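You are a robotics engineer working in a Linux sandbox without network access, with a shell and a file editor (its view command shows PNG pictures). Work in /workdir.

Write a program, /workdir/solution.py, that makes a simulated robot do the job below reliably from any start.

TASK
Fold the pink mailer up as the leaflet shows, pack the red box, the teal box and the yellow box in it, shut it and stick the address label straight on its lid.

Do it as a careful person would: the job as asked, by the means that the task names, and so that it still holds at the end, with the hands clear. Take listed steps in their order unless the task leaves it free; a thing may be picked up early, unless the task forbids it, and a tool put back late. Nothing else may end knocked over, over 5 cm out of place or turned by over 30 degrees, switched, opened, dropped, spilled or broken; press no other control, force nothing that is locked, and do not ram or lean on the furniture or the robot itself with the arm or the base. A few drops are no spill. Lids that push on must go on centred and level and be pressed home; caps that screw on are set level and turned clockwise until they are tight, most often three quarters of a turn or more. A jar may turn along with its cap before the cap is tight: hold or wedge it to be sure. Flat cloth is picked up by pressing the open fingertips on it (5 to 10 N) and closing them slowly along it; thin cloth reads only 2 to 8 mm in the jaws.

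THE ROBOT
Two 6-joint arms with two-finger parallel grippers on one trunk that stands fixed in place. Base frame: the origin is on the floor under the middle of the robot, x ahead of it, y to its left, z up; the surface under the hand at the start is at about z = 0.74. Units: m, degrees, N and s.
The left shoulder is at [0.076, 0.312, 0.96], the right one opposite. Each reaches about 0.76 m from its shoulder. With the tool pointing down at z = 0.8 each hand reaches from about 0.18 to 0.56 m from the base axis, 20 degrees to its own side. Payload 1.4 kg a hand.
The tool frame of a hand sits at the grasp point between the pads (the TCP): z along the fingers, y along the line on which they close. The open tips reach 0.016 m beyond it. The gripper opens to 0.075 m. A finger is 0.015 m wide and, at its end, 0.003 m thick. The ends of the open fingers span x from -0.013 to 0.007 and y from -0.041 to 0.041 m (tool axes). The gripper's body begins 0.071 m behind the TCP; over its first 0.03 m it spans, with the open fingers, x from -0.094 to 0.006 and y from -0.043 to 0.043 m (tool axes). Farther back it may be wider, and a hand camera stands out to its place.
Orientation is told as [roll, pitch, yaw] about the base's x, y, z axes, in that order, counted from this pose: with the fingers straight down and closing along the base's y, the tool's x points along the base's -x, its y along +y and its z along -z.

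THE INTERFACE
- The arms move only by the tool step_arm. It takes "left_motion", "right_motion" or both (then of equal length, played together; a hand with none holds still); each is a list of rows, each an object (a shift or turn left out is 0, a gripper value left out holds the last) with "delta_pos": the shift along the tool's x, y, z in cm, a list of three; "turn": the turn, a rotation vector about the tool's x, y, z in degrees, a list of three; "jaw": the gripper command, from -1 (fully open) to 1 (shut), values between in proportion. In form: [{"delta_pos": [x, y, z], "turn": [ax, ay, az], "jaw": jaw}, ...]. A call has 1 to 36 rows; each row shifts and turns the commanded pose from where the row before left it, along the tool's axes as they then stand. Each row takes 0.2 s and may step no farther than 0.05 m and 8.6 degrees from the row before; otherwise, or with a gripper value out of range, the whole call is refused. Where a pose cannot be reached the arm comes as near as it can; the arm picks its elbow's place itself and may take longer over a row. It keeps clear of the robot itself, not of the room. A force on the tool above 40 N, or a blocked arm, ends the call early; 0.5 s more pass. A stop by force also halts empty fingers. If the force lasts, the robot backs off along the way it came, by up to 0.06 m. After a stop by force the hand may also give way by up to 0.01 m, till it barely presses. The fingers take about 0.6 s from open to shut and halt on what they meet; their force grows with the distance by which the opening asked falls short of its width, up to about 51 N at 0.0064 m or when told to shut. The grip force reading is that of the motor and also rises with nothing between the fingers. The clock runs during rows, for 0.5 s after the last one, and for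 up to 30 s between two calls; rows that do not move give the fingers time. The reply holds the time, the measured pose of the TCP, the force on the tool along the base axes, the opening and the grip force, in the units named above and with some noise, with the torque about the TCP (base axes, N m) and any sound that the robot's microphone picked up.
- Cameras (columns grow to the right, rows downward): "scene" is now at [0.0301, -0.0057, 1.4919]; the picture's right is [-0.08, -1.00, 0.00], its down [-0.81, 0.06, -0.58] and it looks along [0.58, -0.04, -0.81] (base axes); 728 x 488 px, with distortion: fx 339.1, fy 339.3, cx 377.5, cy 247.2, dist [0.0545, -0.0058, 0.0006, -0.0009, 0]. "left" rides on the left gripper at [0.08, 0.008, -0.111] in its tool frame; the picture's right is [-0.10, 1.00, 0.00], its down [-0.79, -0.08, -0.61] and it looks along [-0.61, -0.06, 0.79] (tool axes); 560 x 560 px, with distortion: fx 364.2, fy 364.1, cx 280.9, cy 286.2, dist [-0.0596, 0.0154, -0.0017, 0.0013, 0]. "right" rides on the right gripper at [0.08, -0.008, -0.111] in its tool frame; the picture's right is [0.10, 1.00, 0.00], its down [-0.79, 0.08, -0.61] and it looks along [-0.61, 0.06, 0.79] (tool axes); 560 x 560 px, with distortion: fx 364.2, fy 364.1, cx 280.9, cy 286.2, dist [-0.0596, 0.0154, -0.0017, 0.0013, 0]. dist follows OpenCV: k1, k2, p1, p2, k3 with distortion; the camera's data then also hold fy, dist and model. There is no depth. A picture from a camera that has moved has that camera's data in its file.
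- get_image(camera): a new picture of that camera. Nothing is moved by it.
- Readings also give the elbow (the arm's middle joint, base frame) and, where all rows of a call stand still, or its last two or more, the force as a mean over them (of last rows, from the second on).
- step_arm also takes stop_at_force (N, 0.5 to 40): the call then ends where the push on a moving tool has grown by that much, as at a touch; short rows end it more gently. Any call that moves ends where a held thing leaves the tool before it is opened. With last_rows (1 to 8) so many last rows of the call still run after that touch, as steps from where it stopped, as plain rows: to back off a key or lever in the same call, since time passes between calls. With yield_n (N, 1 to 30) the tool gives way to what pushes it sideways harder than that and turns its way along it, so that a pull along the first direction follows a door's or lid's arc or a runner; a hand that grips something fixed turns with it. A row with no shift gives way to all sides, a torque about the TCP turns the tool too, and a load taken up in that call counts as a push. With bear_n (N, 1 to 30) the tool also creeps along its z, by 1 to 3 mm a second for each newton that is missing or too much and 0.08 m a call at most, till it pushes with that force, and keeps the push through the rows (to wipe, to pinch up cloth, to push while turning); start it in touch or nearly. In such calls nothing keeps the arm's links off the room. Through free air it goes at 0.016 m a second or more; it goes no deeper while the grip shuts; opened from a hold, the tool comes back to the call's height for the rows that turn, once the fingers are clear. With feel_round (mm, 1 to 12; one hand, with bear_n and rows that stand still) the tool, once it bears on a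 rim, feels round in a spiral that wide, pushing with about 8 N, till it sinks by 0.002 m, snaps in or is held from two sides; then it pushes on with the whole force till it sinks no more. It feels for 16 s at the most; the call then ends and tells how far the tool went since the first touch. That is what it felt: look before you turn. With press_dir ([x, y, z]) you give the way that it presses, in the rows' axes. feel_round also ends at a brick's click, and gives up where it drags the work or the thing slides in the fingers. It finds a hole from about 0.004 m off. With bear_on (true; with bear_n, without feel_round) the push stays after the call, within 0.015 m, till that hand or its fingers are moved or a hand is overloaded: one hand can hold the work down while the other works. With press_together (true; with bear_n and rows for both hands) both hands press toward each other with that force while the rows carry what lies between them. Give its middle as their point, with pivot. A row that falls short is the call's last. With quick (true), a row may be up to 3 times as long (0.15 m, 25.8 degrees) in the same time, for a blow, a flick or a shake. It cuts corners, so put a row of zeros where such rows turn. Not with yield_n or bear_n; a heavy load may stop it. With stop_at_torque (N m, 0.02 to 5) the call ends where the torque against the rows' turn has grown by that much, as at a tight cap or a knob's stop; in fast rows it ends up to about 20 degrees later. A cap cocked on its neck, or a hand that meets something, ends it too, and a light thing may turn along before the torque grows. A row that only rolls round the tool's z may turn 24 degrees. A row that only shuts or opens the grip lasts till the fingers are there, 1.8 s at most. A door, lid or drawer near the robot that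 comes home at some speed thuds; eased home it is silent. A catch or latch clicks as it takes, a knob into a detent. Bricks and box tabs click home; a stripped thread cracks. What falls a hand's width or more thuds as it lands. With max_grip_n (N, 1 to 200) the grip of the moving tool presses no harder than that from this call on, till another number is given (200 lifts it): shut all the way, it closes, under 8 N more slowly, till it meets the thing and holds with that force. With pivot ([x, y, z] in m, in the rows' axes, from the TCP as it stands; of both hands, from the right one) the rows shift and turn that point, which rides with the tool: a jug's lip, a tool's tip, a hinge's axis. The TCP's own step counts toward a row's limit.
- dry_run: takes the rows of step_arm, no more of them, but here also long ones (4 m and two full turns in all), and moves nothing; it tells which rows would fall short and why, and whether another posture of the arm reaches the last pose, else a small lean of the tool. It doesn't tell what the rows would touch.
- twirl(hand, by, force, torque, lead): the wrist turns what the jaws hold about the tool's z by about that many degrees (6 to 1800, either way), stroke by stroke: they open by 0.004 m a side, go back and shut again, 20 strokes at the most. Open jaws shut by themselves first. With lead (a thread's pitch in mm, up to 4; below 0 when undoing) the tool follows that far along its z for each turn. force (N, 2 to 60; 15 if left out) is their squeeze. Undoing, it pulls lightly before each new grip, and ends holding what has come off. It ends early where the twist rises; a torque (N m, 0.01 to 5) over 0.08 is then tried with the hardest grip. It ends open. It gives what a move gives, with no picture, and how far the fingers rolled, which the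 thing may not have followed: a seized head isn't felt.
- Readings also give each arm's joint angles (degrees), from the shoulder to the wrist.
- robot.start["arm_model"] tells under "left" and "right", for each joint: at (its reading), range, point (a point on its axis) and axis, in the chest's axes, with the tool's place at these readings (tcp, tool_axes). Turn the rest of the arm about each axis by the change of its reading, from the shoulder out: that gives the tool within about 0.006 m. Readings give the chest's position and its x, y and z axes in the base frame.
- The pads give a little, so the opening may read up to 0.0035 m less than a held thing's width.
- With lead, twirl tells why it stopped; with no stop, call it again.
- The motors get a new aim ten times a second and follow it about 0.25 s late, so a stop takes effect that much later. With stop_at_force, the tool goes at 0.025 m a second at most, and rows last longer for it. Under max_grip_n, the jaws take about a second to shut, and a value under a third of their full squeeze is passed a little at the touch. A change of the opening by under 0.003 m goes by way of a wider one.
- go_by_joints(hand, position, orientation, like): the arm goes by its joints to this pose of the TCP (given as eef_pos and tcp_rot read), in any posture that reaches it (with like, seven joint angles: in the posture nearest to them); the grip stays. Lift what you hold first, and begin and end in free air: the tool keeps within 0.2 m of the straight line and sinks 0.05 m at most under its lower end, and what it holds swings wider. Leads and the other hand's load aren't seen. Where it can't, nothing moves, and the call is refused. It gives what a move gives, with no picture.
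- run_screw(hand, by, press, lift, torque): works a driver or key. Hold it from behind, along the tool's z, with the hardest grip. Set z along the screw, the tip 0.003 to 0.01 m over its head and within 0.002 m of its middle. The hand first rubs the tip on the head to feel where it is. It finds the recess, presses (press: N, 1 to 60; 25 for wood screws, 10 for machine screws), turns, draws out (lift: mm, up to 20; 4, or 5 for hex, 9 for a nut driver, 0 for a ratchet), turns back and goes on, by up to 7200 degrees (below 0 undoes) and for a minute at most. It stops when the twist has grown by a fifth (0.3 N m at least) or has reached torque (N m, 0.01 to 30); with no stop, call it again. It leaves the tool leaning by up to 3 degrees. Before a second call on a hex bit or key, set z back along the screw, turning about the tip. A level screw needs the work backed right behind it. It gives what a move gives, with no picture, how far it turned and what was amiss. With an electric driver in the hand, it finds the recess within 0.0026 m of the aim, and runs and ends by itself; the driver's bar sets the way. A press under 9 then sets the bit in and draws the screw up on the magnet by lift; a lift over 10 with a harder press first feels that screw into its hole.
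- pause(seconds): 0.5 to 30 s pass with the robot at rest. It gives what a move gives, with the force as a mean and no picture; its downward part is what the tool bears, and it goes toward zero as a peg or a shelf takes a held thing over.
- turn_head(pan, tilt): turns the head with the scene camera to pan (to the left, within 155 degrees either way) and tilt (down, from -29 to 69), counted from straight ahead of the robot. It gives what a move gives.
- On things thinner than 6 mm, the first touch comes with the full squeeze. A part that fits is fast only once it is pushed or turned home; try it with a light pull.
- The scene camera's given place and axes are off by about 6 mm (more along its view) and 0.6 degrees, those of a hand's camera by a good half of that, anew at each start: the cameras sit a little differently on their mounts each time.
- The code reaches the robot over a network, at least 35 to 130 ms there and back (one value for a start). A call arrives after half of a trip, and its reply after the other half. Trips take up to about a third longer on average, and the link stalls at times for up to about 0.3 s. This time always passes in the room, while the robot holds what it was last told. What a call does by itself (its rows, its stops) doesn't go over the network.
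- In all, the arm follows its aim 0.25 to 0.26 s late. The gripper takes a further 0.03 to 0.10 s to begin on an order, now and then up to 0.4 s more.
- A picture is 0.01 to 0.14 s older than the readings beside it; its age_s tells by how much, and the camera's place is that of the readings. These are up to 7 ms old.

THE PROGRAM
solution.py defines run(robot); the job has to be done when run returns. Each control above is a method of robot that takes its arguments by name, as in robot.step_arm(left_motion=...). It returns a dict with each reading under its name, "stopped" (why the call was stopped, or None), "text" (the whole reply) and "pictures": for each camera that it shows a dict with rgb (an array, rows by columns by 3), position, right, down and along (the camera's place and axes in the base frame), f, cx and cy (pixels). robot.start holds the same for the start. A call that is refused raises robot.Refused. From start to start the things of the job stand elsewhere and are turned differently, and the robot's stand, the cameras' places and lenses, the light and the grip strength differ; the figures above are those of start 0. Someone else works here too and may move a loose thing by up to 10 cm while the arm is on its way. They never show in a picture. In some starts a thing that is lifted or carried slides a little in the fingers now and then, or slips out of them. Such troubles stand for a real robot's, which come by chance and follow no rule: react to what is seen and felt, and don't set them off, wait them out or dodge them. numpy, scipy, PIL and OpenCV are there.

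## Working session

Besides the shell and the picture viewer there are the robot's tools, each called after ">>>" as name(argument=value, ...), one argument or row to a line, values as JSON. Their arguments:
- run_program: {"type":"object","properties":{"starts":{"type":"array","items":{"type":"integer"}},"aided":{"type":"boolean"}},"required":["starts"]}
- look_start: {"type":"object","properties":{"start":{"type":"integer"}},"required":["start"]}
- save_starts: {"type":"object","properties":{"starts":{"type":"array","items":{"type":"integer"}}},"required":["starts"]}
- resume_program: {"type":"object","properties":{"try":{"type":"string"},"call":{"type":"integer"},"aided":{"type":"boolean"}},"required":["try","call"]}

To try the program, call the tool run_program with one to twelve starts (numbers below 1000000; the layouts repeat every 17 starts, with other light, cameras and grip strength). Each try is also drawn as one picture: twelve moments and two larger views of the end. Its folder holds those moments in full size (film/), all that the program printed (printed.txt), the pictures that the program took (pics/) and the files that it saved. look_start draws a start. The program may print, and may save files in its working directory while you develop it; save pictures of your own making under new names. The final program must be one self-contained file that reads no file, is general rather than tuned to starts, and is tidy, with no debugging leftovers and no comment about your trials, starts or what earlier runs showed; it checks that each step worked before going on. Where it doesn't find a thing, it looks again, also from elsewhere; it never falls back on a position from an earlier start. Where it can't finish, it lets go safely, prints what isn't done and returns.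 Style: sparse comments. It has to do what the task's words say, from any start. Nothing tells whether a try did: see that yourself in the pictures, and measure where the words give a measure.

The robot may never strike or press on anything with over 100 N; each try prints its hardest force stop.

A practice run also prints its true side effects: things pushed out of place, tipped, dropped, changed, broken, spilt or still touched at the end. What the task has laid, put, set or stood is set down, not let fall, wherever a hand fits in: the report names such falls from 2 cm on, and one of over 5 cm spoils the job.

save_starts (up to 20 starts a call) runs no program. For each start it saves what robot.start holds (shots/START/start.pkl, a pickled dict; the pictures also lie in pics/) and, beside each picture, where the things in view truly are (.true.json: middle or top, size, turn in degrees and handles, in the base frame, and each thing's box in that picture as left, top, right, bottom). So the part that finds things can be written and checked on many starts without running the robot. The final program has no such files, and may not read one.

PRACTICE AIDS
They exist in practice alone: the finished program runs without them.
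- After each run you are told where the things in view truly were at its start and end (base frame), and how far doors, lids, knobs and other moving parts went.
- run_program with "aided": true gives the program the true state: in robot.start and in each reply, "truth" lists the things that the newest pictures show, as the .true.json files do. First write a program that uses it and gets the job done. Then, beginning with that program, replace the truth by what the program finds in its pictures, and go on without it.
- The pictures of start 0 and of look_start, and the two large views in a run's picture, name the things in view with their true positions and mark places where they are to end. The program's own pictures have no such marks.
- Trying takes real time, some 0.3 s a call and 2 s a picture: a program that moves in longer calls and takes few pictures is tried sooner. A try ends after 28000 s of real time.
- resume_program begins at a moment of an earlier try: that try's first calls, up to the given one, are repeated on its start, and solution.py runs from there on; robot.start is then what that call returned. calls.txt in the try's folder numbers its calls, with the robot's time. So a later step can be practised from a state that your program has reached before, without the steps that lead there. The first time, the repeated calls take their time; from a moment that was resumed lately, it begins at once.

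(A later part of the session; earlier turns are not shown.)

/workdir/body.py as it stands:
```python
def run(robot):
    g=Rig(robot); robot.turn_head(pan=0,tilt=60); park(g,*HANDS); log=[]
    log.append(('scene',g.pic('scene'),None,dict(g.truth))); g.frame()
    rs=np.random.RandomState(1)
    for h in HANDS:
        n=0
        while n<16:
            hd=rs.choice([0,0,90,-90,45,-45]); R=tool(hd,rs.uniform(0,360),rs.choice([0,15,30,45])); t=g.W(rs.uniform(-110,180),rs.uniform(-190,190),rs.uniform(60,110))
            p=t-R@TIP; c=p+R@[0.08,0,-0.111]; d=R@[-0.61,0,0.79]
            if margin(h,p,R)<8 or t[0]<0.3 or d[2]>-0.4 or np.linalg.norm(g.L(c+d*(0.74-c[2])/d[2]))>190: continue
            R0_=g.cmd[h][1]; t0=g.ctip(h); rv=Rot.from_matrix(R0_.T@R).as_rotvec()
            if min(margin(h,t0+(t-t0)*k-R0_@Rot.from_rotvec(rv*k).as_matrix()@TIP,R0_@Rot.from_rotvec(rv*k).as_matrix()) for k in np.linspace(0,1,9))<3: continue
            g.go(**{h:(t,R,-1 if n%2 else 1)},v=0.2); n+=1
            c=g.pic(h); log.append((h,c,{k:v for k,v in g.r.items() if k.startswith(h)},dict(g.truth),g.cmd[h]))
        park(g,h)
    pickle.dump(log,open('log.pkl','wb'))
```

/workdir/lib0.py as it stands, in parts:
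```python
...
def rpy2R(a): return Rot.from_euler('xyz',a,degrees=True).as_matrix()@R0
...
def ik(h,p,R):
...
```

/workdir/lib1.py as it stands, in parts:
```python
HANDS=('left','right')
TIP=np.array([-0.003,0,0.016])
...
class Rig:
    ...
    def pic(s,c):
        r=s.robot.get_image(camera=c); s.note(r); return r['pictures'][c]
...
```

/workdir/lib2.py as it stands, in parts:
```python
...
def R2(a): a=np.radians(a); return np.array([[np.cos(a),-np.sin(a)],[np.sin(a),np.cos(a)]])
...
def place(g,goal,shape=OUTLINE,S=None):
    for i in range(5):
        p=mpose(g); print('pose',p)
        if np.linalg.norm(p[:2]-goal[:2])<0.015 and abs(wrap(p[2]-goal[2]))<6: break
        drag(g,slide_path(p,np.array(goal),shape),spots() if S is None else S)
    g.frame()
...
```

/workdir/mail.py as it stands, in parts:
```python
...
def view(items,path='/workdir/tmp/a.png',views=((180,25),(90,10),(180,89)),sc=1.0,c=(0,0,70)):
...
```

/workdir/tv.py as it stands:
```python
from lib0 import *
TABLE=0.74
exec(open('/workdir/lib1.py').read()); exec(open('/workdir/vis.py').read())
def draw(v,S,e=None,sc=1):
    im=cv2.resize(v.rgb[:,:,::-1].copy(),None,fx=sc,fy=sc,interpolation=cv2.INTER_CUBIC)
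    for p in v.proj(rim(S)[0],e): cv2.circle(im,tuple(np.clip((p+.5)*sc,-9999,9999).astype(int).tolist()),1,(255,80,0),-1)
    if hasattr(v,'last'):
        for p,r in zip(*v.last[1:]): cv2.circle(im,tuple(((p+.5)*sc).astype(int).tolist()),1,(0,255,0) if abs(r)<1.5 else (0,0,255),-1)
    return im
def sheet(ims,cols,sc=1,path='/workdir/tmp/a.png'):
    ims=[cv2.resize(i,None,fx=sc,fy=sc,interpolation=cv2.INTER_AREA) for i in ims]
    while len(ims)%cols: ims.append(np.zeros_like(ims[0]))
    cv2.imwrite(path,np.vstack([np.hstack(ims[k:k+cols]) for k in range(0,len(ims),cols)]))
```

```bash
cd /workdir; cat > t3.py <<'E'
from tv import *
for run in ('037_start15','037_start11'):
  log=pickle.load(open(f'runs/{run}/log.pkl','rb'))
  for H in HANDS:
    L=[e for e in log[1:] if e[0]==H]; D=[];S=[]
    for a,b in zip(L,L[1:]):
        (p0,R0_),(p1,R1)=a[4],b[4]; t0,t1=p0+R0_@TIP,p1+R1@TIP; rv=Rot.from_matrix(R0_.T@R1).as_rotvec()
        Rk=R0_@Rot.from_rotvec(rv*.9).as_matrix(); qk=ik(H,t0+(t1-t0)*.9-Rk@TIP,Rk)
        qc=ik(H,p1,R1); r=b[2]; qm=ik(H,np.array(r[H+'_eef_pos']),rpy2R(r[H+'_tcp_rot']))
        D.append(qm-qc); S.append(qc-qk)
        if run=='037_start15' and H=='left': print(np.round(qc),np.round(qm-qc,2),np.round(qc-qk,1),np.round(qm-np.array(r[H+'_joint angles'])[[0,1,3,4,5,6]],1))
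    D,S=np.array(D),np.array(S)
    print(run,H,[(round(np.median(D[S[:,j]>.2,j]),2),round(np.median(D[S[:,j]<-.2,j]),2),round(np.std(D[S[:,j]>.2,j]),2)) for j in range(6)])
E
python3 t3.py 2>&1 | sed 's/np.float64//g'
```

```text
[ 47.  31. 118. -14.  84.  94.] [-0.11 -0.35 -0.21  0.5  -0.3  -0.14] [ 2.1  1.   2.6 -8.4  2.5  6.4] [ 0.1  0.   0.1 -0.1  0.1  0.1]
[29. 58. 50. 64. 77. 30.] [ 0.21 -1.38  1.59 -1.01 -0.83  0.17] [ -0.9   5.3 -10.6   8.5   1.7  -5.6] [-0.  -0.   0.  -0.  -0.  -0.1]
[ 62.  31. 113.  16. 131. -35.] [-0.13  0.85 -0.3   0.74 -0.58  0.56] [ 3.2 -2.   7.7 -8.8  4.3 -8.6] [-0.1 -0.1 -0.  -0.1 -0.  -0.1]
[53. 60. 48. 72. 90.  8.] [ 0.27 -1.26  1.07 -0.8   0.24 -0.24] [-1.1  3.2 -5.7  3.3 -4.6  3.2] [-0.  -0.  -0.1  0.   0.  -0. ]
[40. 58. 56. 52. 86. 41.] [ 0.1   0.93  0.14  0.3   0.33 -0.14] [-1.  -0.2  0.9 -2.2 -0.1  3.6] [-0.   0.1 -0.1  0.1  0.   0. ]
[ 53.  47.  76.  57.  90. -37.] [-0.09  1.02 -0.07  0.32 -0.68  0.51] [ 1.7 -2.   3.8 -0.7  1.2 -7.2] [ 0.  -0.1  0.1 -0.1  0.  -0.1]
[ 66.  65.  60.  79. 129. -15.] [-0.12 -1.01  0.78 -0.84 -0.78 -0.34] [ 1.   2.9 -2.7  3.6  3.4  3.1] [ 0.  -0.   0.1 -0.   0.  -0. ]
[ 48.  51.  62.  67.  90. -42.] [ 0.29  0.9   1.27 -0.37  0.52  0.51] [-2.   0.2 -1.6  0.6 -4.4 -2.1] [-0.  0. -0. -0.  0. -0.]
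[ 30.  57.  70.  77.  51. -23.] [ 0.35 -1.09  0.36 -0.06  0.35 -0.17] [-1.8  0.2  3.  -0.6 -3.8  1.3] [ 0.  -0.   0.  -0.1 -0.   0. ]
[ 47.  52.  66.  73. 118.   5.] [-0.15 -0.89  0.69 -0.42 -0.78 -0.34] [ 1.6  1.5 -0.9  0.6  7.   2.4] [-0.  -0.  -0.1  0.  -0.   0.1]
[ 42.  36. 108.  -4.  67.  50.] [-0.07  0.5  -0.5   0.86  0.42 -0.35] [  0.4   0.4   5.9 -13.5  -2.6   7.8] [-0.  -0.1  0.  -0.  -0.   0. ]
[14. 51. 83. 45. 45. 15.] [ 0.06 -1.27  1.54 -1.07  0.64  0.57] [-2.4  3.1 -5.   6.9 -0.7 -4.4] [-0.   0.   0.1 -0.  -0.   0. ]
[42. 57. 61. 77. 93. 42.] [-0.06 -1.49  1.59 -0.93 -0.59 -0.39] [ 2.7  3.4 -5.6  5.7  3.8  3.2] [ 0.  -0.   0.  -0.   0.1 -0. ]
[ 45.  36. 100.  17. 103.  87.] [-0.37  0.71 -0.12  0.83 -0.96 -0.12] [ 1.  -0.4  2.7 -5.9  2.8  4.7] [ 0.  -0.1  0.1 -0.  -0.  -0.1]
[56. 57. 47. 76. 90. 11.] [-0.24 -1.59  1.86 -1.17  0.09  0.56] [ 2.1  4.4 -8.6  7.6  0.2 -6.7] [ 0.   0.1 -0.1  0.  -0.   0. ]
037_start15 left [((-0.12), (0.24), (0.09)), ((-1.13), (0.85), (0.82)), ((-0.12), (1.41), (0.26)), ((-0.88), (0.5), (0.27)), ((-0.68), (0.42), (0.3)), ((-0.24), (0.54), (0.1))]
037_start15 right [((-0.23), (0.25), (0.11)), ((-0.77), (0.74), (0.16)), ((-0.34), (0.75), (0.22)), ((-0.5), (0.33), (0.58)), ((-0.47), (0.47), (0.15)), ((-0.59), (0.51), (0.12))]
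037_start11 left [((-0.3), (0.25), (0.13)), ((-0.62), (0.97), (0.27)), ((-0.62), (0.25), (0.34)), ((-0.22), (0.7), (0.37)), ((-0.47), (0.72), (0.15)), ((-0.37), (0.38), (0.09))]
037_start11 right [((-0.29), (0.21), (0.13)), ((-0.87), (0.97), (0.42)), ((-0.7), (0.61), (0.33)), ((-0.36), (0.63), (0.27)), ((-0.6), (0.49), (0.15)), ((-0.61), (0.43), (0.17))]
```

```bash
cd /workdir; mkdir -p old src; mv body0*.py t2.py t3.py old/ 2>/dev/null; cp lib*.py body.py mk vis.py old/
cat > src/a_kin.py <<'E'
import cv2
import numpy as np
from scipy.optimize import least_squares
from scipy.spatial.transform import Rotation as Rot

TABLE = 0.74
X, Y, Z = np.eye(3)
DOWN = np.diag([-1.0, 1.0, -1.0])
TIP = np.array([0.0, 0.0, 0.016])
WRIST = np.array([0.044, 0.0, 0.1662])
UPPER, FORE, KNEE, LINK = 0.264, np.hypot(0.245, 0.06), np.arctan2(0.06, 0.245), 0.0741
LOW = np.array([-148, -88, 2, -88, 2, -118.0])
HIGH = np.array([173, 118, 175, 88, 178, 118.0])
LAG = np.array([0.23, 0.85, 0.6, 0.52, 0.53, 0.47])
# errors of an arm: joint zeros, shift, sag, tilt of its foot, shift and turn of its camera
ARM_ERROR = np.array([2.5] * 6 + [0.02] * 3 + [0.6] * 3 + [0.6] * 2 + [0.004] * 3 + [0.4] * 3)


class Trouble(Exception):
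    pass


def turn(axis, deg=1.0):
    return cv2.Rodrigues(np.array(axis, float) * np.radians(deg))[0]


def turn_of(R):
    return Rot.from_matrix(R).as_rotvec(degrees=True)


def unit(deg):
    return np.array([np.cos(np.radians(deg)), np.sin(np.radians(deg)), 0.0])


def bearing(v):
    return np.degrees(np.arctan2(v[1], v[0]))


def wrap(deg):
    return (deg + 180) % 360 - 180


def norm(v):
    return np.linalg.norm(v, axis=-1)


def tool(heading, lean_x=0.0, lean_y=0.0):
    """Fingers down, heel of the hand towards `heading`, then the wrist leant towards x and y."""
    return turn([-lean_y, lean_x, 0]) @ turn(Z, heading) @ DOWN


def shoulder(side):
    return np.array([0.06, 0.3 * side, 0.96])


def chain(side, q):
    """Pose of the TCP and the places of the joints (side: 1 left, -1 right)."""
    a, b, c, d, e, f = np.radians(q)
    u = unit(-side * q[0])
    n = np.array([-u[1], u[0], 0.0])
    fore = b + c - np.pi / 2
    pitch = fore + d
    joints = [shoulder(side) + 0.02 * u]
    for length, slope in ((UPPER, b - np.pi / 2), (FORE, fore - KNEE), (LINK, pitch)):
        joints.append(joints[-1] + length * (np.cos(slope) * u - np.sin(slope) * Z))
    back = -np.sin(pitch) * u - np.cos(pitch) * Z
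    z = np.sin(e) * (np.cos(pitch) * u - np.sin(pitch) * Z) - side * np.cos(e) * n
    x = np.cos(f) * back - side * np.sin(f) * np.cross(z, back)
    R = np.array([x, np.cross(z, x), z]).T
    return joints[3] + R @ WRIST, R, np.array(joints)


def solve(side, p, R):
    """Joint angles for a pose of the TCP, and by how many degrees they stay within their range."""
    w = p - R @ WRIST - shoulder(side)
    a = bearing(w)
    u = unit(a)
    z = R[:, 2]
    swing = np.arcsin(np.clip(z[1] * u[0] - z[0] * u[1], -1, 1))
    pitch = np.arctan2(-z[2], z @ u)
    r, h = w @ u - 0.02 - LINK * np.cos(pitch), w[2] + LINK * np.sin(pitch)
    d = np.hypot(r, h)
    c = (UPPER ** 2 + d * d - FORE ** 2) / (2 * UPPER * d)
    b = np.pi / 2 - np.arctan2(h, r) - np.arccos(np.clip(c, -1, 1))
    fore = KNEE - np.arctan2(h - UPPER * np.cos(b), r - UPPER * np.sin(b))
    back = -np.sin(pitch) * u - np.cos(pitch) * Z
    roll = np.arctan2(R[:, 0] @ np.cross(z, back), R[:, 0] @ back)
    q = np.degrees([np.radians(-side * a), b, np.pi / 2 + fore - b, pitch - fore, np.pi / 2 + side * swing, -side * roll])
    return q, min((q - LOW).min(), (HIGH - q).min(), (UPPER + FORE - 0.012 - d) * 1000)


def sag(side, q, error):
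    joints = chain(side, q)[2]
    return error[:6] + np.r_[0, error[9:12] * ((joints[3] - joints[:3]) @ unit(-side * q[0])) / 0.3, 0, 0]


def true_pose(side, q, error):
    p, R, _ = chain(side, q + sag(side, q, error))
    tilt = turn([*error[12:14], 0])
    return shoulder(side) + tilt @ (p - shoulder(side)) + error[6:9], tilt @ R


def true_joints(side, p, R, error):
    tilt = turn([*error[12:14], 0]).T
    q, room = solve(side, shoulder(side) + tilt @ (p - error[6:9] - shoulder(side)), tilt @ R)
    q = q - sag(side, q, error)
    return q, min(room + 5, (q - LOW).min(), (HIGH - q).min())


def corners(xs, ys, zs):
    return np.array([[x, y, z] for x in xs for y in ys for z in zs], float)


def rod(a, b, r):
    return np.vstack([p + r * np.vstack([np.eye(3), -np.eye(3), corners(*[(-0.58, 0.58)] * 3)]) for p in (a, b)])


def hand_parts(width):
    """Convex pieces in the tool frame: finger ends, finger roots, body, then motor and camera."""
    profile = [(0.0, 0.007, 0.0025), (0.026, 0.028, 0.006), (0.045, 0.052, 0.014), (0.064, 0.094, 0.022), (0.087, 0.094, 0.022)]
    parts = [np.vstack([corners((-x, 0.007), (s * width / 2, s * (width / 2 + t)), (0.016 - h,)) for h, x, t in piece])
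             for piece in (profile[:2], profile[1:3], profile[2:]) for s in (1, -1)]
    return parts + [corners((-0.094, 0.006), (-0.043, 0.043), (-0.071, -0.101)),
                    rod([-0.044, 0, -0.11], [-0.044, 0, -0.17], 0.032),
                    rod([0.087, 0, -0.12], [0.087, 0, -0.122], 0.02), rod([0.08, 0, -0.125], [-0.02, 0, -0.125], 0.007)]
E
cat > src/b_model.py <<'E'


def rect(u0, u1, v0, v1):
    return [(u0, v0), (u1, v0), (u1, v1), (u0, v1)]


def mirrored(half):
    return half + [(u, -v) for u, v in half[::-1]]


def blank():
    """name: parent, a point of the crease, its direction, outline; mm, u towards the lid, v to the left."""
    panels = {
        'base': (None, (0, 0), (0, 1), rect(-56, 56, -90.7, 90.7)),
        'front': ('base', (-56, 0), (0, 1), mirrored([(-56, 88.5), (-117.5, 88.5), (-117.5, 10), (-110, 7), (-107, 1)])),
        'back': ('base', (56, 0), (0, -1), rect(56, 118, -88.5, 88.5)),
        'lid': ('back', (118, 0), (0, -1), rect(118, 227.3, -82.7, 82.7)),
        'flap': ('lid', (227.3, 0), (0, -1), mirrored([(227.3, 78), (265, 78), (274, 75.5), (281, 69), (283.5, 60)]))}
    ear = [(57.5, 88.5), (115.5, 88.5), (115.5, 108), (111, 120), (100, 138.6), (57.5, 138.6)]
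    wing = [(120, 82.7), (222, 82.7), (203, 136), (165, 136), (149, 126), (136, 113.5), (124.5, 99)]
    for n, s in (('L', 1), ('R', -1)):
        for name, parent, v, shape in (
                ('front ear', 'front', 88.5, [(-u, v) for u, v in ear]), ('back ear', 'back', 88.5, ear),
                ('outer', 'base', 90.7, rect(-57, 57, 90.7, 152.3)), ('top', n + 'outer', 152.3, rect(-54, 54, 152.3, 157)),
                ('inner', n + 'top', 157, [(-53.6, 157), (53.6, 157), (50.8, 217), (-50.8, 217)]), ('wing', 'lid', 82.7, wing)):
            panels[n + name] = (parent, (0, s * v), (s, 0), [(u, s * w) for u, w in shape])
    return panels


PANELS = blank()
NAMES = list(PANELS)


def rim_samples():
    out = []
    for i, (_, _, _, shape) in enumerate(PANELS.values()):
        shape = np.array(shape, float)
        for a, b in zip(shape, np.roll(shape, -1, 0)):
            n = int(norm(b - a) / 5)
            out += [[i, *(a + (b - a) * (k + 0.5) / n), 0, *((b - a) / norm(b - a)), 0] for k in range(n)]
    out = np.array(out)
    return out[:, 0].astype(int), out[:, 1:4] / 1000, out[:, 4:]


RIM_PANEL, RIM, RIM_DIR = rim_samples()


def frames(state):
    """Pose of each panel; state holds x, y, a (the way to the lid) and the angles of the creases."""
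    out = {'base': (turn(Z, state['a']), np.array([state['x'], state['y'], TABLE + 0.0008]))}
    for name in NAMES[1:]:
        parent, at, axis, _ = PANELS[name]
        R, t = out[parent]
        if state.get(name):
            Q, at = turn([*axis, 0], state[name]), np.array([*at, 0]) / 1000
            R, t = R @ Q, t + R @ (at - Q @ at)
        out[name] = (R, t)
    return out


def outlines(state):
    return [np.array(PANELS[name][3]) / 1000 @ R[:, :2].T + t for name, (R, t) in frames(state).items()]


def rim(state):
    R, t = (np.array(x)[RIM_PANEL] for x in zip(*frames(state).values()))
    return np.einsum('nij,nj->ni', R, RIM) + t, np.einsum('nij,nj->ni', R, RIM_DIR)
E
cat > src/c_vis.py <<'E'


class View:
    """A picture with the pose of its camera. An error e shifts that by e[:3] and turns it by e[3:]."""

    def __init__(self, pic):
        self.rgb = pic['rgb']
        self.K = np.array([[pic['f'], 0, pic['cx']], [0, pic.get('fy', pic['f']), pic['cy']], [0, 0, 1.0]])
        self.D = np.array(pic.get('dist', [0] * 5), float)
        self.R = Rot.from_matrix(np.array([pic['right'], pic['down'], pic['along']], float).T).as_matrix()
        self.p = np.array(pic['position'], float)
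        self.pivot = np.zeros(3)
        self.log = np.log(cv2.GaussianBlur(self.rgb.astype(np.float32), (0, 0), 0.7) + 3)
        self.red = self.log[..., 0] - self.log[..., 1]
        self.hidden = np.zeros(self.red.shape, np.uint8)

    def moved(self, e):
        if e is None:
            return self.p, self.R
        Q = turn(e[3:])
        return self.p + self.pivot - Q @ self.pivot + e[:3], Q @ self.R

    def project(self, P, e=None):
        p, R = self.moved(e)
        C = (np.reshape(P, (-1, 3)) - p) @ R
        x, y = (C[:, :2] / np.maximum(C[:, 2:], 0.01)).T
        r = np.minimum(x * x + y * y, 2.2)
        k1, k2, p1, p2, k3 = self.D
        k = 1 + r * (k1 + r * (k2 + r * k3))
        bent = np.c_[x * k + 2 * p1 * x * y + p2 * (r + 2 * x * x), y * k + p1 * (r + 2 * y * y) + 2 * p2 * x * y]
        return (bent * self.K[[0, 1], [0, 1]] + self.K[:2, 2]).reshape(np.shape(P)[:-1] + (2,))

    def onto(self, uv, z):
        flat = cv2.undistortPoints(np.array(uv, float).reshape(-1, 1, 2), self.K, self.D).reshape(-1, 2)
        rays = np.c_[flat, np.ones(len(flat))] @ self.R.T
        return self.p + rays * ((z - self.p[2]) / rays[:, 2])[:, None]

    @staticmethod
    def sample(img, uv):
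        uv = np.asarray(uv, np.float32)
        grid = uv[:, None] if uv.ndim == 2 else uv
        out = cv2.remap(img, grid[..., 0], grid[..., 1], cv2.INTER_LINEAR, borderMode=cv2.BORDER_REPLICATE)
        return out.reshape(uv.shape[:-1] + img.shape[2:])

    def open_at(self, uv):
        h, w = self.red.shape
        return (uv > 2).all(-1) & (uv < [w - 3, h - 3]).all(-1) & (self.sample(self.hidden, uv) == 0)

    def fill(self, polygons, e=None):
        mask = np.zeros(self.red.shape, np.uint8)
        for P in polygons:
            P = np.linspace(P, np.roll(P, -1, 0), 5, endpoint=False).transpose(1, 0, 2).reshape(-1, 3)
            cv2.fillPoly(mask, [np.round(np.clip(self.project(P, e), -4000, 4000) * 8).astype(np.int32)], 255, shift=3)
        return mask

    def hide(self, parts):
        for P in parts:
            P = P[(P - self.p) @ self.R[:, 2] > 0.02]
            if len(P) > 2:
                cv2.fillConvexPoly(self.hidden, cv2.convexHull(np.clip(self.project(P), -4000, 4000).astype(np.int32)), 255)
        self.hidden = cv2.dilate(self.hidden, np.ones((7, 7), np.uint8))


def silhouette(view, state, e=None):
    """Rim points of the mailer that should stand out against the room: index, pixel, outward normal."""
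    P, along = rim(state)
    uv = view.project(P, e)
    n = (view.project(P + along * 0.001, e) - uv)[:, ::-1] * [1, -1]
    n /= norm(n)[:, None] + 1e-9
    mask = view.fill(outlines(state), e)
    ahead, behind = (np.max([view.sample(mask, uv + n * s * k) for k in (2.5, 5)], 0) > 127 for s in (1, -1))
    n[ahead] *= -1
    i = np.flatnonzero((ahead != behind) & view.open_at(uv) & ((P - view.p) @ view.R[:, 2] > 0.03))
    return i, uv[i], n[i]


def find_edges(view, uv, n, reach):
    """How far along n the picture goes from pink to something bright that is not pink."""
    t = np.arange(-reach - 3, reach + 4.0)
    line = uv[:, None] + n[:, None] * t[:, None]
    red, light, seen = view.sample(view.red, line), view.sample(view.log[..., 0], line), view.open_at(line)
    slope = red[:, 2:-4] - red[:, 4:-2]
    gain = light[:, 6:] - light[:, :-6]
    ok = (red[:, :-6] - red[:, 6:] > 0.11) & (gain > -0.3) & (gain < 0.9) & seen[:, 6:] & seen[:, :-6]
    score = np.where(ok, slope, 0) * np.exp(-0.8 * (t[3:-3] / reach) ** 2)
    r, k = np.arange(len(uv)), score.argmax(1)
    a, b, c = (slope[r, np.clip(k + d, 0, 2 * reach)] for d in (-1, 0, 1))
    return k - reach + np.clip((a - c) / (2 * np.minimum(a - 2 * b + c, -1e-6)), -0.5, 0.5), score[r, k] > 0.01


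class Fit:
    """Fits the values named in `free` (name: how far it may be off) and the camera's error to the silhouette."""

    def __init__(self, view, state, free, camera, reaches=(24, 16, 10, 6, 4)):
        self.start, self.keys = dict(state), list(free)
        self.scale = np.array(list(free.values()) + [camera[0]] * 3 + [camera[1]] * 3)
        self.state, self.e, self.count, self.share = dict(state), np.zeros(6), 0, 0.0
        x = np.zeros(len(self.scale))
        for reach in reaches:
            i, uv, n = silhouette(view, *self.unpack(x))
            if len(i) < 15:
                return
            d, ok = find_edges(view, uv, n, reach)
            if ok.sum() < 15:
                return
            i, n, goal = i[ok], n[ok], (uv + n * d[:, None])[ok]

            def miss(x):
                state, e = self.unpack(x)
                return ((view.project(rim(state)[0][i], e) - goal) * n).sum(1)
            r = miss(x)
            J = np.array([miss(x + 0.01 * u) - r for u in np.eye(len(x))]).T / 0.01
            step = np.zeros(len(x))
            for part in (0.5, 0.3, 0.2, 0.2):
                soft = max(part * reach, 1.5)
                w = (1 + ((r + J @ step) / soft) ** 2) ** -2 / (1.5 + 0.4 * soft) ** 2
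                info = J.T @ (J * w[:, None])
                step = -np.linalg.solve(info + np.eye(len(x)), J.T @ (w * r) + x)
            x = x + step
        self.state, self.e = self.unpack(x)
        self.info = info / np.outer(self.scale, self.scale)
        self.spread = dict(zip(self.keys, np.sqrt(np.diag(np.linalg.inv(info + np.eye(len(x))))) * self.scale))
        self.edges = i, goal, n, miss(x)
        self.count = (abs(self.edges[3]) < 2).sum()
        self.share = self.count / len(ok)

    def unpack(self, x):
        x = x * self.scale
        return {**self.start, **{k: self.start.get(k, 0) + d for k, d in zip(self.keys, x)}}, x[-6:]


CELL = 0.004
GRID = np.stack(np.meshgrid(np.arange(0.0, 0.9, CELL), np.arange(-0.8, 0.7, CELL), [TABLE], indexing='ij'), -1)[:, :, 0]


def table_colour(view):
    uv = view.project(GRID[70:140, 70:290])
    colours = view.sample(view.log, uv)[view.open_at(uv)]
    bright = colours[colours[:, 1] > np.percentile(colours[:, 1], 55)]
    return np.median(bright, 0)


def locate(view, state, angles, radius):
    """Slides the mailer's silhouette over the pink of a scene picture, to within `radius` of its last place."""
    uv = view.project(GRID)
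    r, g, b = np.moveaxis(view.sample(view.log, uv) - table_colour(view), -1, 0)
    pink = (r - g > 0.14) & (r - g < 0.75) & (r > -0.8) & (b - g > -0.12) & (b - g < 0.55 * (r - g) + 0.03)
    votes = (np.where(pink, 1.0, -0.7) * view.open_at(uv)).astype(np.float32)
    pad = int(radius / CELL)
    votes = cv2.copyMakeBorder(votes, pad, pad, pad, pad, cv2.BORDER_CONSTANT, value=0)
    best = (-np.inf, state)
    for a in angles:
        shape = (view.sample(view.fill(outlines({**state, 'a': a})), uv) / 255).astype(np.float32)
        _, score, _, (j, i) = cv2.minMaxLoc(cv2.matchTemplate(votes, shape, cv2.TM_CCORR))
        if score > best[0]:
            best = (score, {**state, 'x': state['x'] + (i - pad) * CELL, 'y': state['y'] + (j - pad) * CELL, 'a': wrap(a)})
    return best[1]
E
cat > tv.py <<'E'
import pickle,glob,sys,os,json,time
for f in sorted(glob.glob('/workdir/src/*.py')):
    exec(compile(open(f).read(),f,'exec'))
np.set_printoptions(precision=4,suppress=True,linewidth=200)
def draw(v,S,fit=None,sc=1):
    im=cv2.resize(v.rgb[:,:,::-1].copy(),None,fx=sc,fy=sc,interpolation=cv2.INTER_CUBIC); e=None if fit is None else fit.e
    cs,_=cv2.findContours(cv2.resize(v.hidden,None,fx=sc,fy=sc),cv2.RETR_LIST,cv2.CHAIN_APPROX_NONE); cv2.drawContours(im,cs,-1,(0,200,200),1)
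    for p in v.project(rim(S)[0],e): cv2.circle(im,tuple(np.clip((p+.5)*sc,-9999,9999).astype(int).tolist()),1,(255,80,0),-1)
    if fit is not None and fit.count:
        for p,r in zip(fit.edges[1],fit.edges[3]): cv2.circle(im,tuple(((p+.5)*sc).astype(int).tolist()),1,(0,255,0) if abs(r)<2 else (0,0,255),-1)
    return im
def sheet(ims,cols,sc=1,path='/workdir/tmp/a.png'):
    ims=[cv2.resize(i,None,fx=sc,fy=sc,interpolation=cv2.INTER_AREA) for i in ims]; H=max(i.shape[0] for i in ims); W=max(i.shape[1] for i in ims)
    ims=[cv2.copyMakeBorder(i,0,H-i.shape[0],0,W-i.shape[1],cv2.BORDER_CONSTANT) for i in ims]
    while len(ims)%cols: ims.append(np.zeros_like(ims[0]))
    cv2.imwrite(path,np.vstack([np.hstack(ims[k:k+cols]) for k in range(0,len(ims),cols)]))
E
cat > t.py <<'E'
from tv import *
log=pickle.load(open('runs/037_start15/log.pkl','rb'))
for h,c,r,_,cmd in log[1::5]:
    s=1 if h=='left' else -1; p=np.array(r[h+'_eef_pos']); R=Rot.from_euler('xyz',r[h+'_tcp_rot'],degrees=True).as_matrix()@DOWN
    q,room=solve(s,p,R); p2,R2,J=chain(s,q); print(q.round(1),r[h+'_joint angles'],round(room),(p2-p).round(5),turn_of(R2@R.T).round(3),J[1]-r[h+'_elbow'])
for s in range(17):
    st=pickle.load(open(f'shots/{s}/start.pkl','rb')); v=View(st['pictures']['scene']); T=[t for t in json.load(open(f'shots/{s}/pics/000_scene.true.json')) if t['name']=='pink mailer'][0]
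    parts=[]
    for h,sd in (('left',1),('right',-1)):
        p=np.array(st[h+'_eef_pos']); R=Rot.from_euler('xyz',st[h+'_tcp_rot'],degrees=True).as_matrix()@DOWN; J=chain(sd,solve(sd,p,R)[0])[2]
        parts+=[P@R.T+p for P in hand_parts(0.075)]+[rod(J[0],J[1],.055),rod(J[1]+[0,0,.05],J[2],.042),rod(J[2],J[3],.045)]
    v.hide(parts); t=time.time()
    S=locate(v,dict(x=0.4,y=-0.1,a=0),range(0,360,6),0.3); f=Fit(v,S,dict(x=.02,y=.02,a=5),(.002,.2),(10,6,4))
    print(s,np.round([f.state['x']-T['centre'][0],f.state['y']-T['centre'][1],wrap(f.state['a']-T['yaw']-90)],3),f.count,round(f.share,2),round(time.time()-t,1))
    if s==3: sheet([draw(v,f.state,f)],1)
E
python3 t.py
```

```text
[36.6 41.  80.8 57.4 89.9 36.5] [36.6, 41.0, 0.0, 80.8, 57.4, 89.9, 36.5] 31 [ 0. -0.  0.] [ 0.  0. -0.] [-0.     -0.0003  0.0005]
[40.6 58.7 56.4 51.8 86.4 40.8] [40.6, 58.6, 0.0, 56.5, 51.7, 86.4, 40.8] 23 [ 0. -0.  0.] [ 0.  0. -0.] [ 0.0007  0.     -0.0007]
[ 47.2  50.7  66.7  72.1 117.6   4.6] [47.2, 50.7, 0.0, 66.8, 72.1, 117.6, 4.5] 16 [ 0. -0.  0.] [-0. -0.  0.] [0.0005 0.0005 0.0004]
[56.1 55.5 48.6 75.  90.1 11.9] [56.1, 55.4, 0.0, 48.7, 75.0, 90.1, 11.9] 12 [0. 0. 0.] [0. 0. 0.] [ 0.0005 -0.0002 -0.0003]
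[ 38.7  25.9 113.1  44.8 119.4  39.5] [38.7, 25.9, 0.0, 113.1, 44.8, 119.3, 39.5] 43 [-0.  0. -0.] [0. 0. 0.] [-0.0002 -0.0002  0.0004]
[20.1 54.1 62.7 78.9 90.1 21. ] [20.1, 54.0, 0.0, 62.7, 78.9, 90.1, 21.0] 9 [-0. -0.  0.] [-0.  0. -0.] [ 0.0005  0.0005 -0.0001]
[ 21.6  23.1 109.1  48.5  90.   22.6] [21.6, 23.0, 0.0, 109.1, 48.5, 90.1, 22.6] 39 [ 0.  0. -0.] [ 0. -0. -0.] [-0.0005  0.0005 -0.0002]Traceback (most recent call last):
  File "/workdir/t.py", line 7, in <module>
    st=pickle.load(open(f'shots/{s}/start.pkl','rb')); v=View(st['pictures']['scene']); T=[t for t in json.load(open(f'shots/{s}/pics/000_scene.true.json')) if t['name']=='pink mailer'][0]
                                                                                                                                                                ~^^^^^^^^
TypeError: string indices must be integers, not 'str'
```

```bash
cd /workdir; head -c 600 shots/0/pics/000_scene.true.json; echo; sed -i "s/json.load(open(f'shots\/{s}\/pics\/000_scene.true.json'))/[x for x in json.load(open(f'shots\/{s}\/pics\/000_scene.true.json')).values() if isinstance(x,list)][0]/; s/^for h,c,r,_,cmd in log\[1::5\]/for h,c,r,_,cmd in log[1:1]/" t.py; python3 t.py
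```

```text
{"time_s": 0.0, "things": [{"name": "pink mailer", "centre": [0.481, -0.059, 0.741], "size": [0.181, 0.112, 0.002], "yaw": -115.0, "tilt": 0, "foot_top_z": [0.74, 0.742], "box": [346, 247, 426, 304]}, {"name": "red box", "centre": [0.594, 0.277, 0.759], "size": [0.1, 0.04, 0.018], "yaw": -89.0, "tilt": 0, "foot_top_z": [0.75, 0.768], "box": [237, 233, 278, 250]}, {"name": "pink mailer inside", "top": [0.485, -0.061, 0.742], "size": [0.142, 0.086], "yaw": -115.0}, {"name": "teal box", "centre": [0.509, 0.276, 0.76], "size": [0.05, 0.05, 0.02], "yaw": -89.0, "tilt": 0, "foot_top_z": [0.75, 0.77]
0 [ 0.003 -0.004 -0.553] 191 0.99 0.3
1 [-0.002 -0.003 -0.541] 218 1.0 0.3
2 [ 0.003 -0.004  0.552] 185 0.98 0.3
3 [-0.019  0.011 -0.252] 237 0.99 0.3
4 [-0.001  0.009 -0.71 ] 189 0.95 0.3
5 [ 0.002 -0.002  0.167] 220 1.0 0.3
6 [-0.003  0.004 -0.39 ] 287 0.99 0.3
7 [ 0.     0.004 -0.371] 234 0.98 0.3
8 [0.001 0.009 0.334] 216 0.98 0.3
9 [-0.005  0.005 -0.758] 232 1.0 0.3
10 [ 0.    -0.009 -0.347] 181 0.94 0.3
11 [0.001 0.    0.058] 191 0.99 0.3
12 [-0.004  0.002  0.281] 218 0.85 0.3
13 [  0.356   0.396 -31.   ] 0 0.0 0.3
14 [-0.005  0.01   0.65 ] 217 0.99 0.3
15 [-0.013 -0.002 -0.217] 236 1.0 0.3
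16 [-0.001 -0.003  0.194] 210 0.98 0.3
```

```bash
cd /workdir; cat > t.py <<'E'
from tv import *
ims=[]
for s in (13,12,2,4):
    st=pickle.load(open(f'shots/{s}/start.pkl','rb')); v=View(st['pictures']['scene']); T=json.load(open(f'shots/{s}/pics/000_scene.true.json'))['things'][0]
    parts=[]
    for h,sd in (('left',1),('right',-1)):
        p=np.array(st[h+'_eef_pos']); R=Rot.from_euler('xyz',st[h+'_tcp_rot'],degrees=True).as_matrix()@DOWN; J=chain(sd,solve(sd,p,R)[0])[2]
        parts+=[P@R.T+p for P in hand_parts(0.075)]+[rod(J[0],J[1],.055),rod(J[1]+[0,0,.05],J[2],.042),rod(J[2],J[3],.045)]
    v.hide(parts); tc=table_colour(v); S=dict(x=T['centre'][0],y=T['centre'][1],a=T['yaw']+90)
    m=(cv2.erode(v.fill(outlines(S)),np.ones((9,9)))>0)&(v.hidden==0); d=v.log[m]-tc
    print(s,tc,np.percentile(d[:,0]-d[:,1],[5,50,95]),np.percentile(d[:,2]-d[:,1],[5,50,95]),np.percentile(d[:,0],[5,50,95]))
    ims.append(draw(v,S))
sheet(ims,2)
E
python3 t.py
```

```text
13 [5.3396 5.1264 5.0601] [0.0695 0.1285 0.1413] [0.0168 0.0358 0.0626] [-0.3041 -0.1327  0.0576]
12 [5.3779 5.1782 5.0392] [0.1634 0.1921 0.2073] [0.0666 0.0896 0.1022] [-0.1845 -0.0457  0.0317]
2 [5.4393 5.2878 5.1551] [0.2593 0.2863 0.3043] [0.0437 0.0627 0.0777] [-0.2996 -0.1645 -0.0994]
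4 [5.1319 5.0955 5.0484] [0.2465 0.2746 0.2856] [0.0462 0.067  0.0792] [-0.2283 -0.1387 -0.0442]
```

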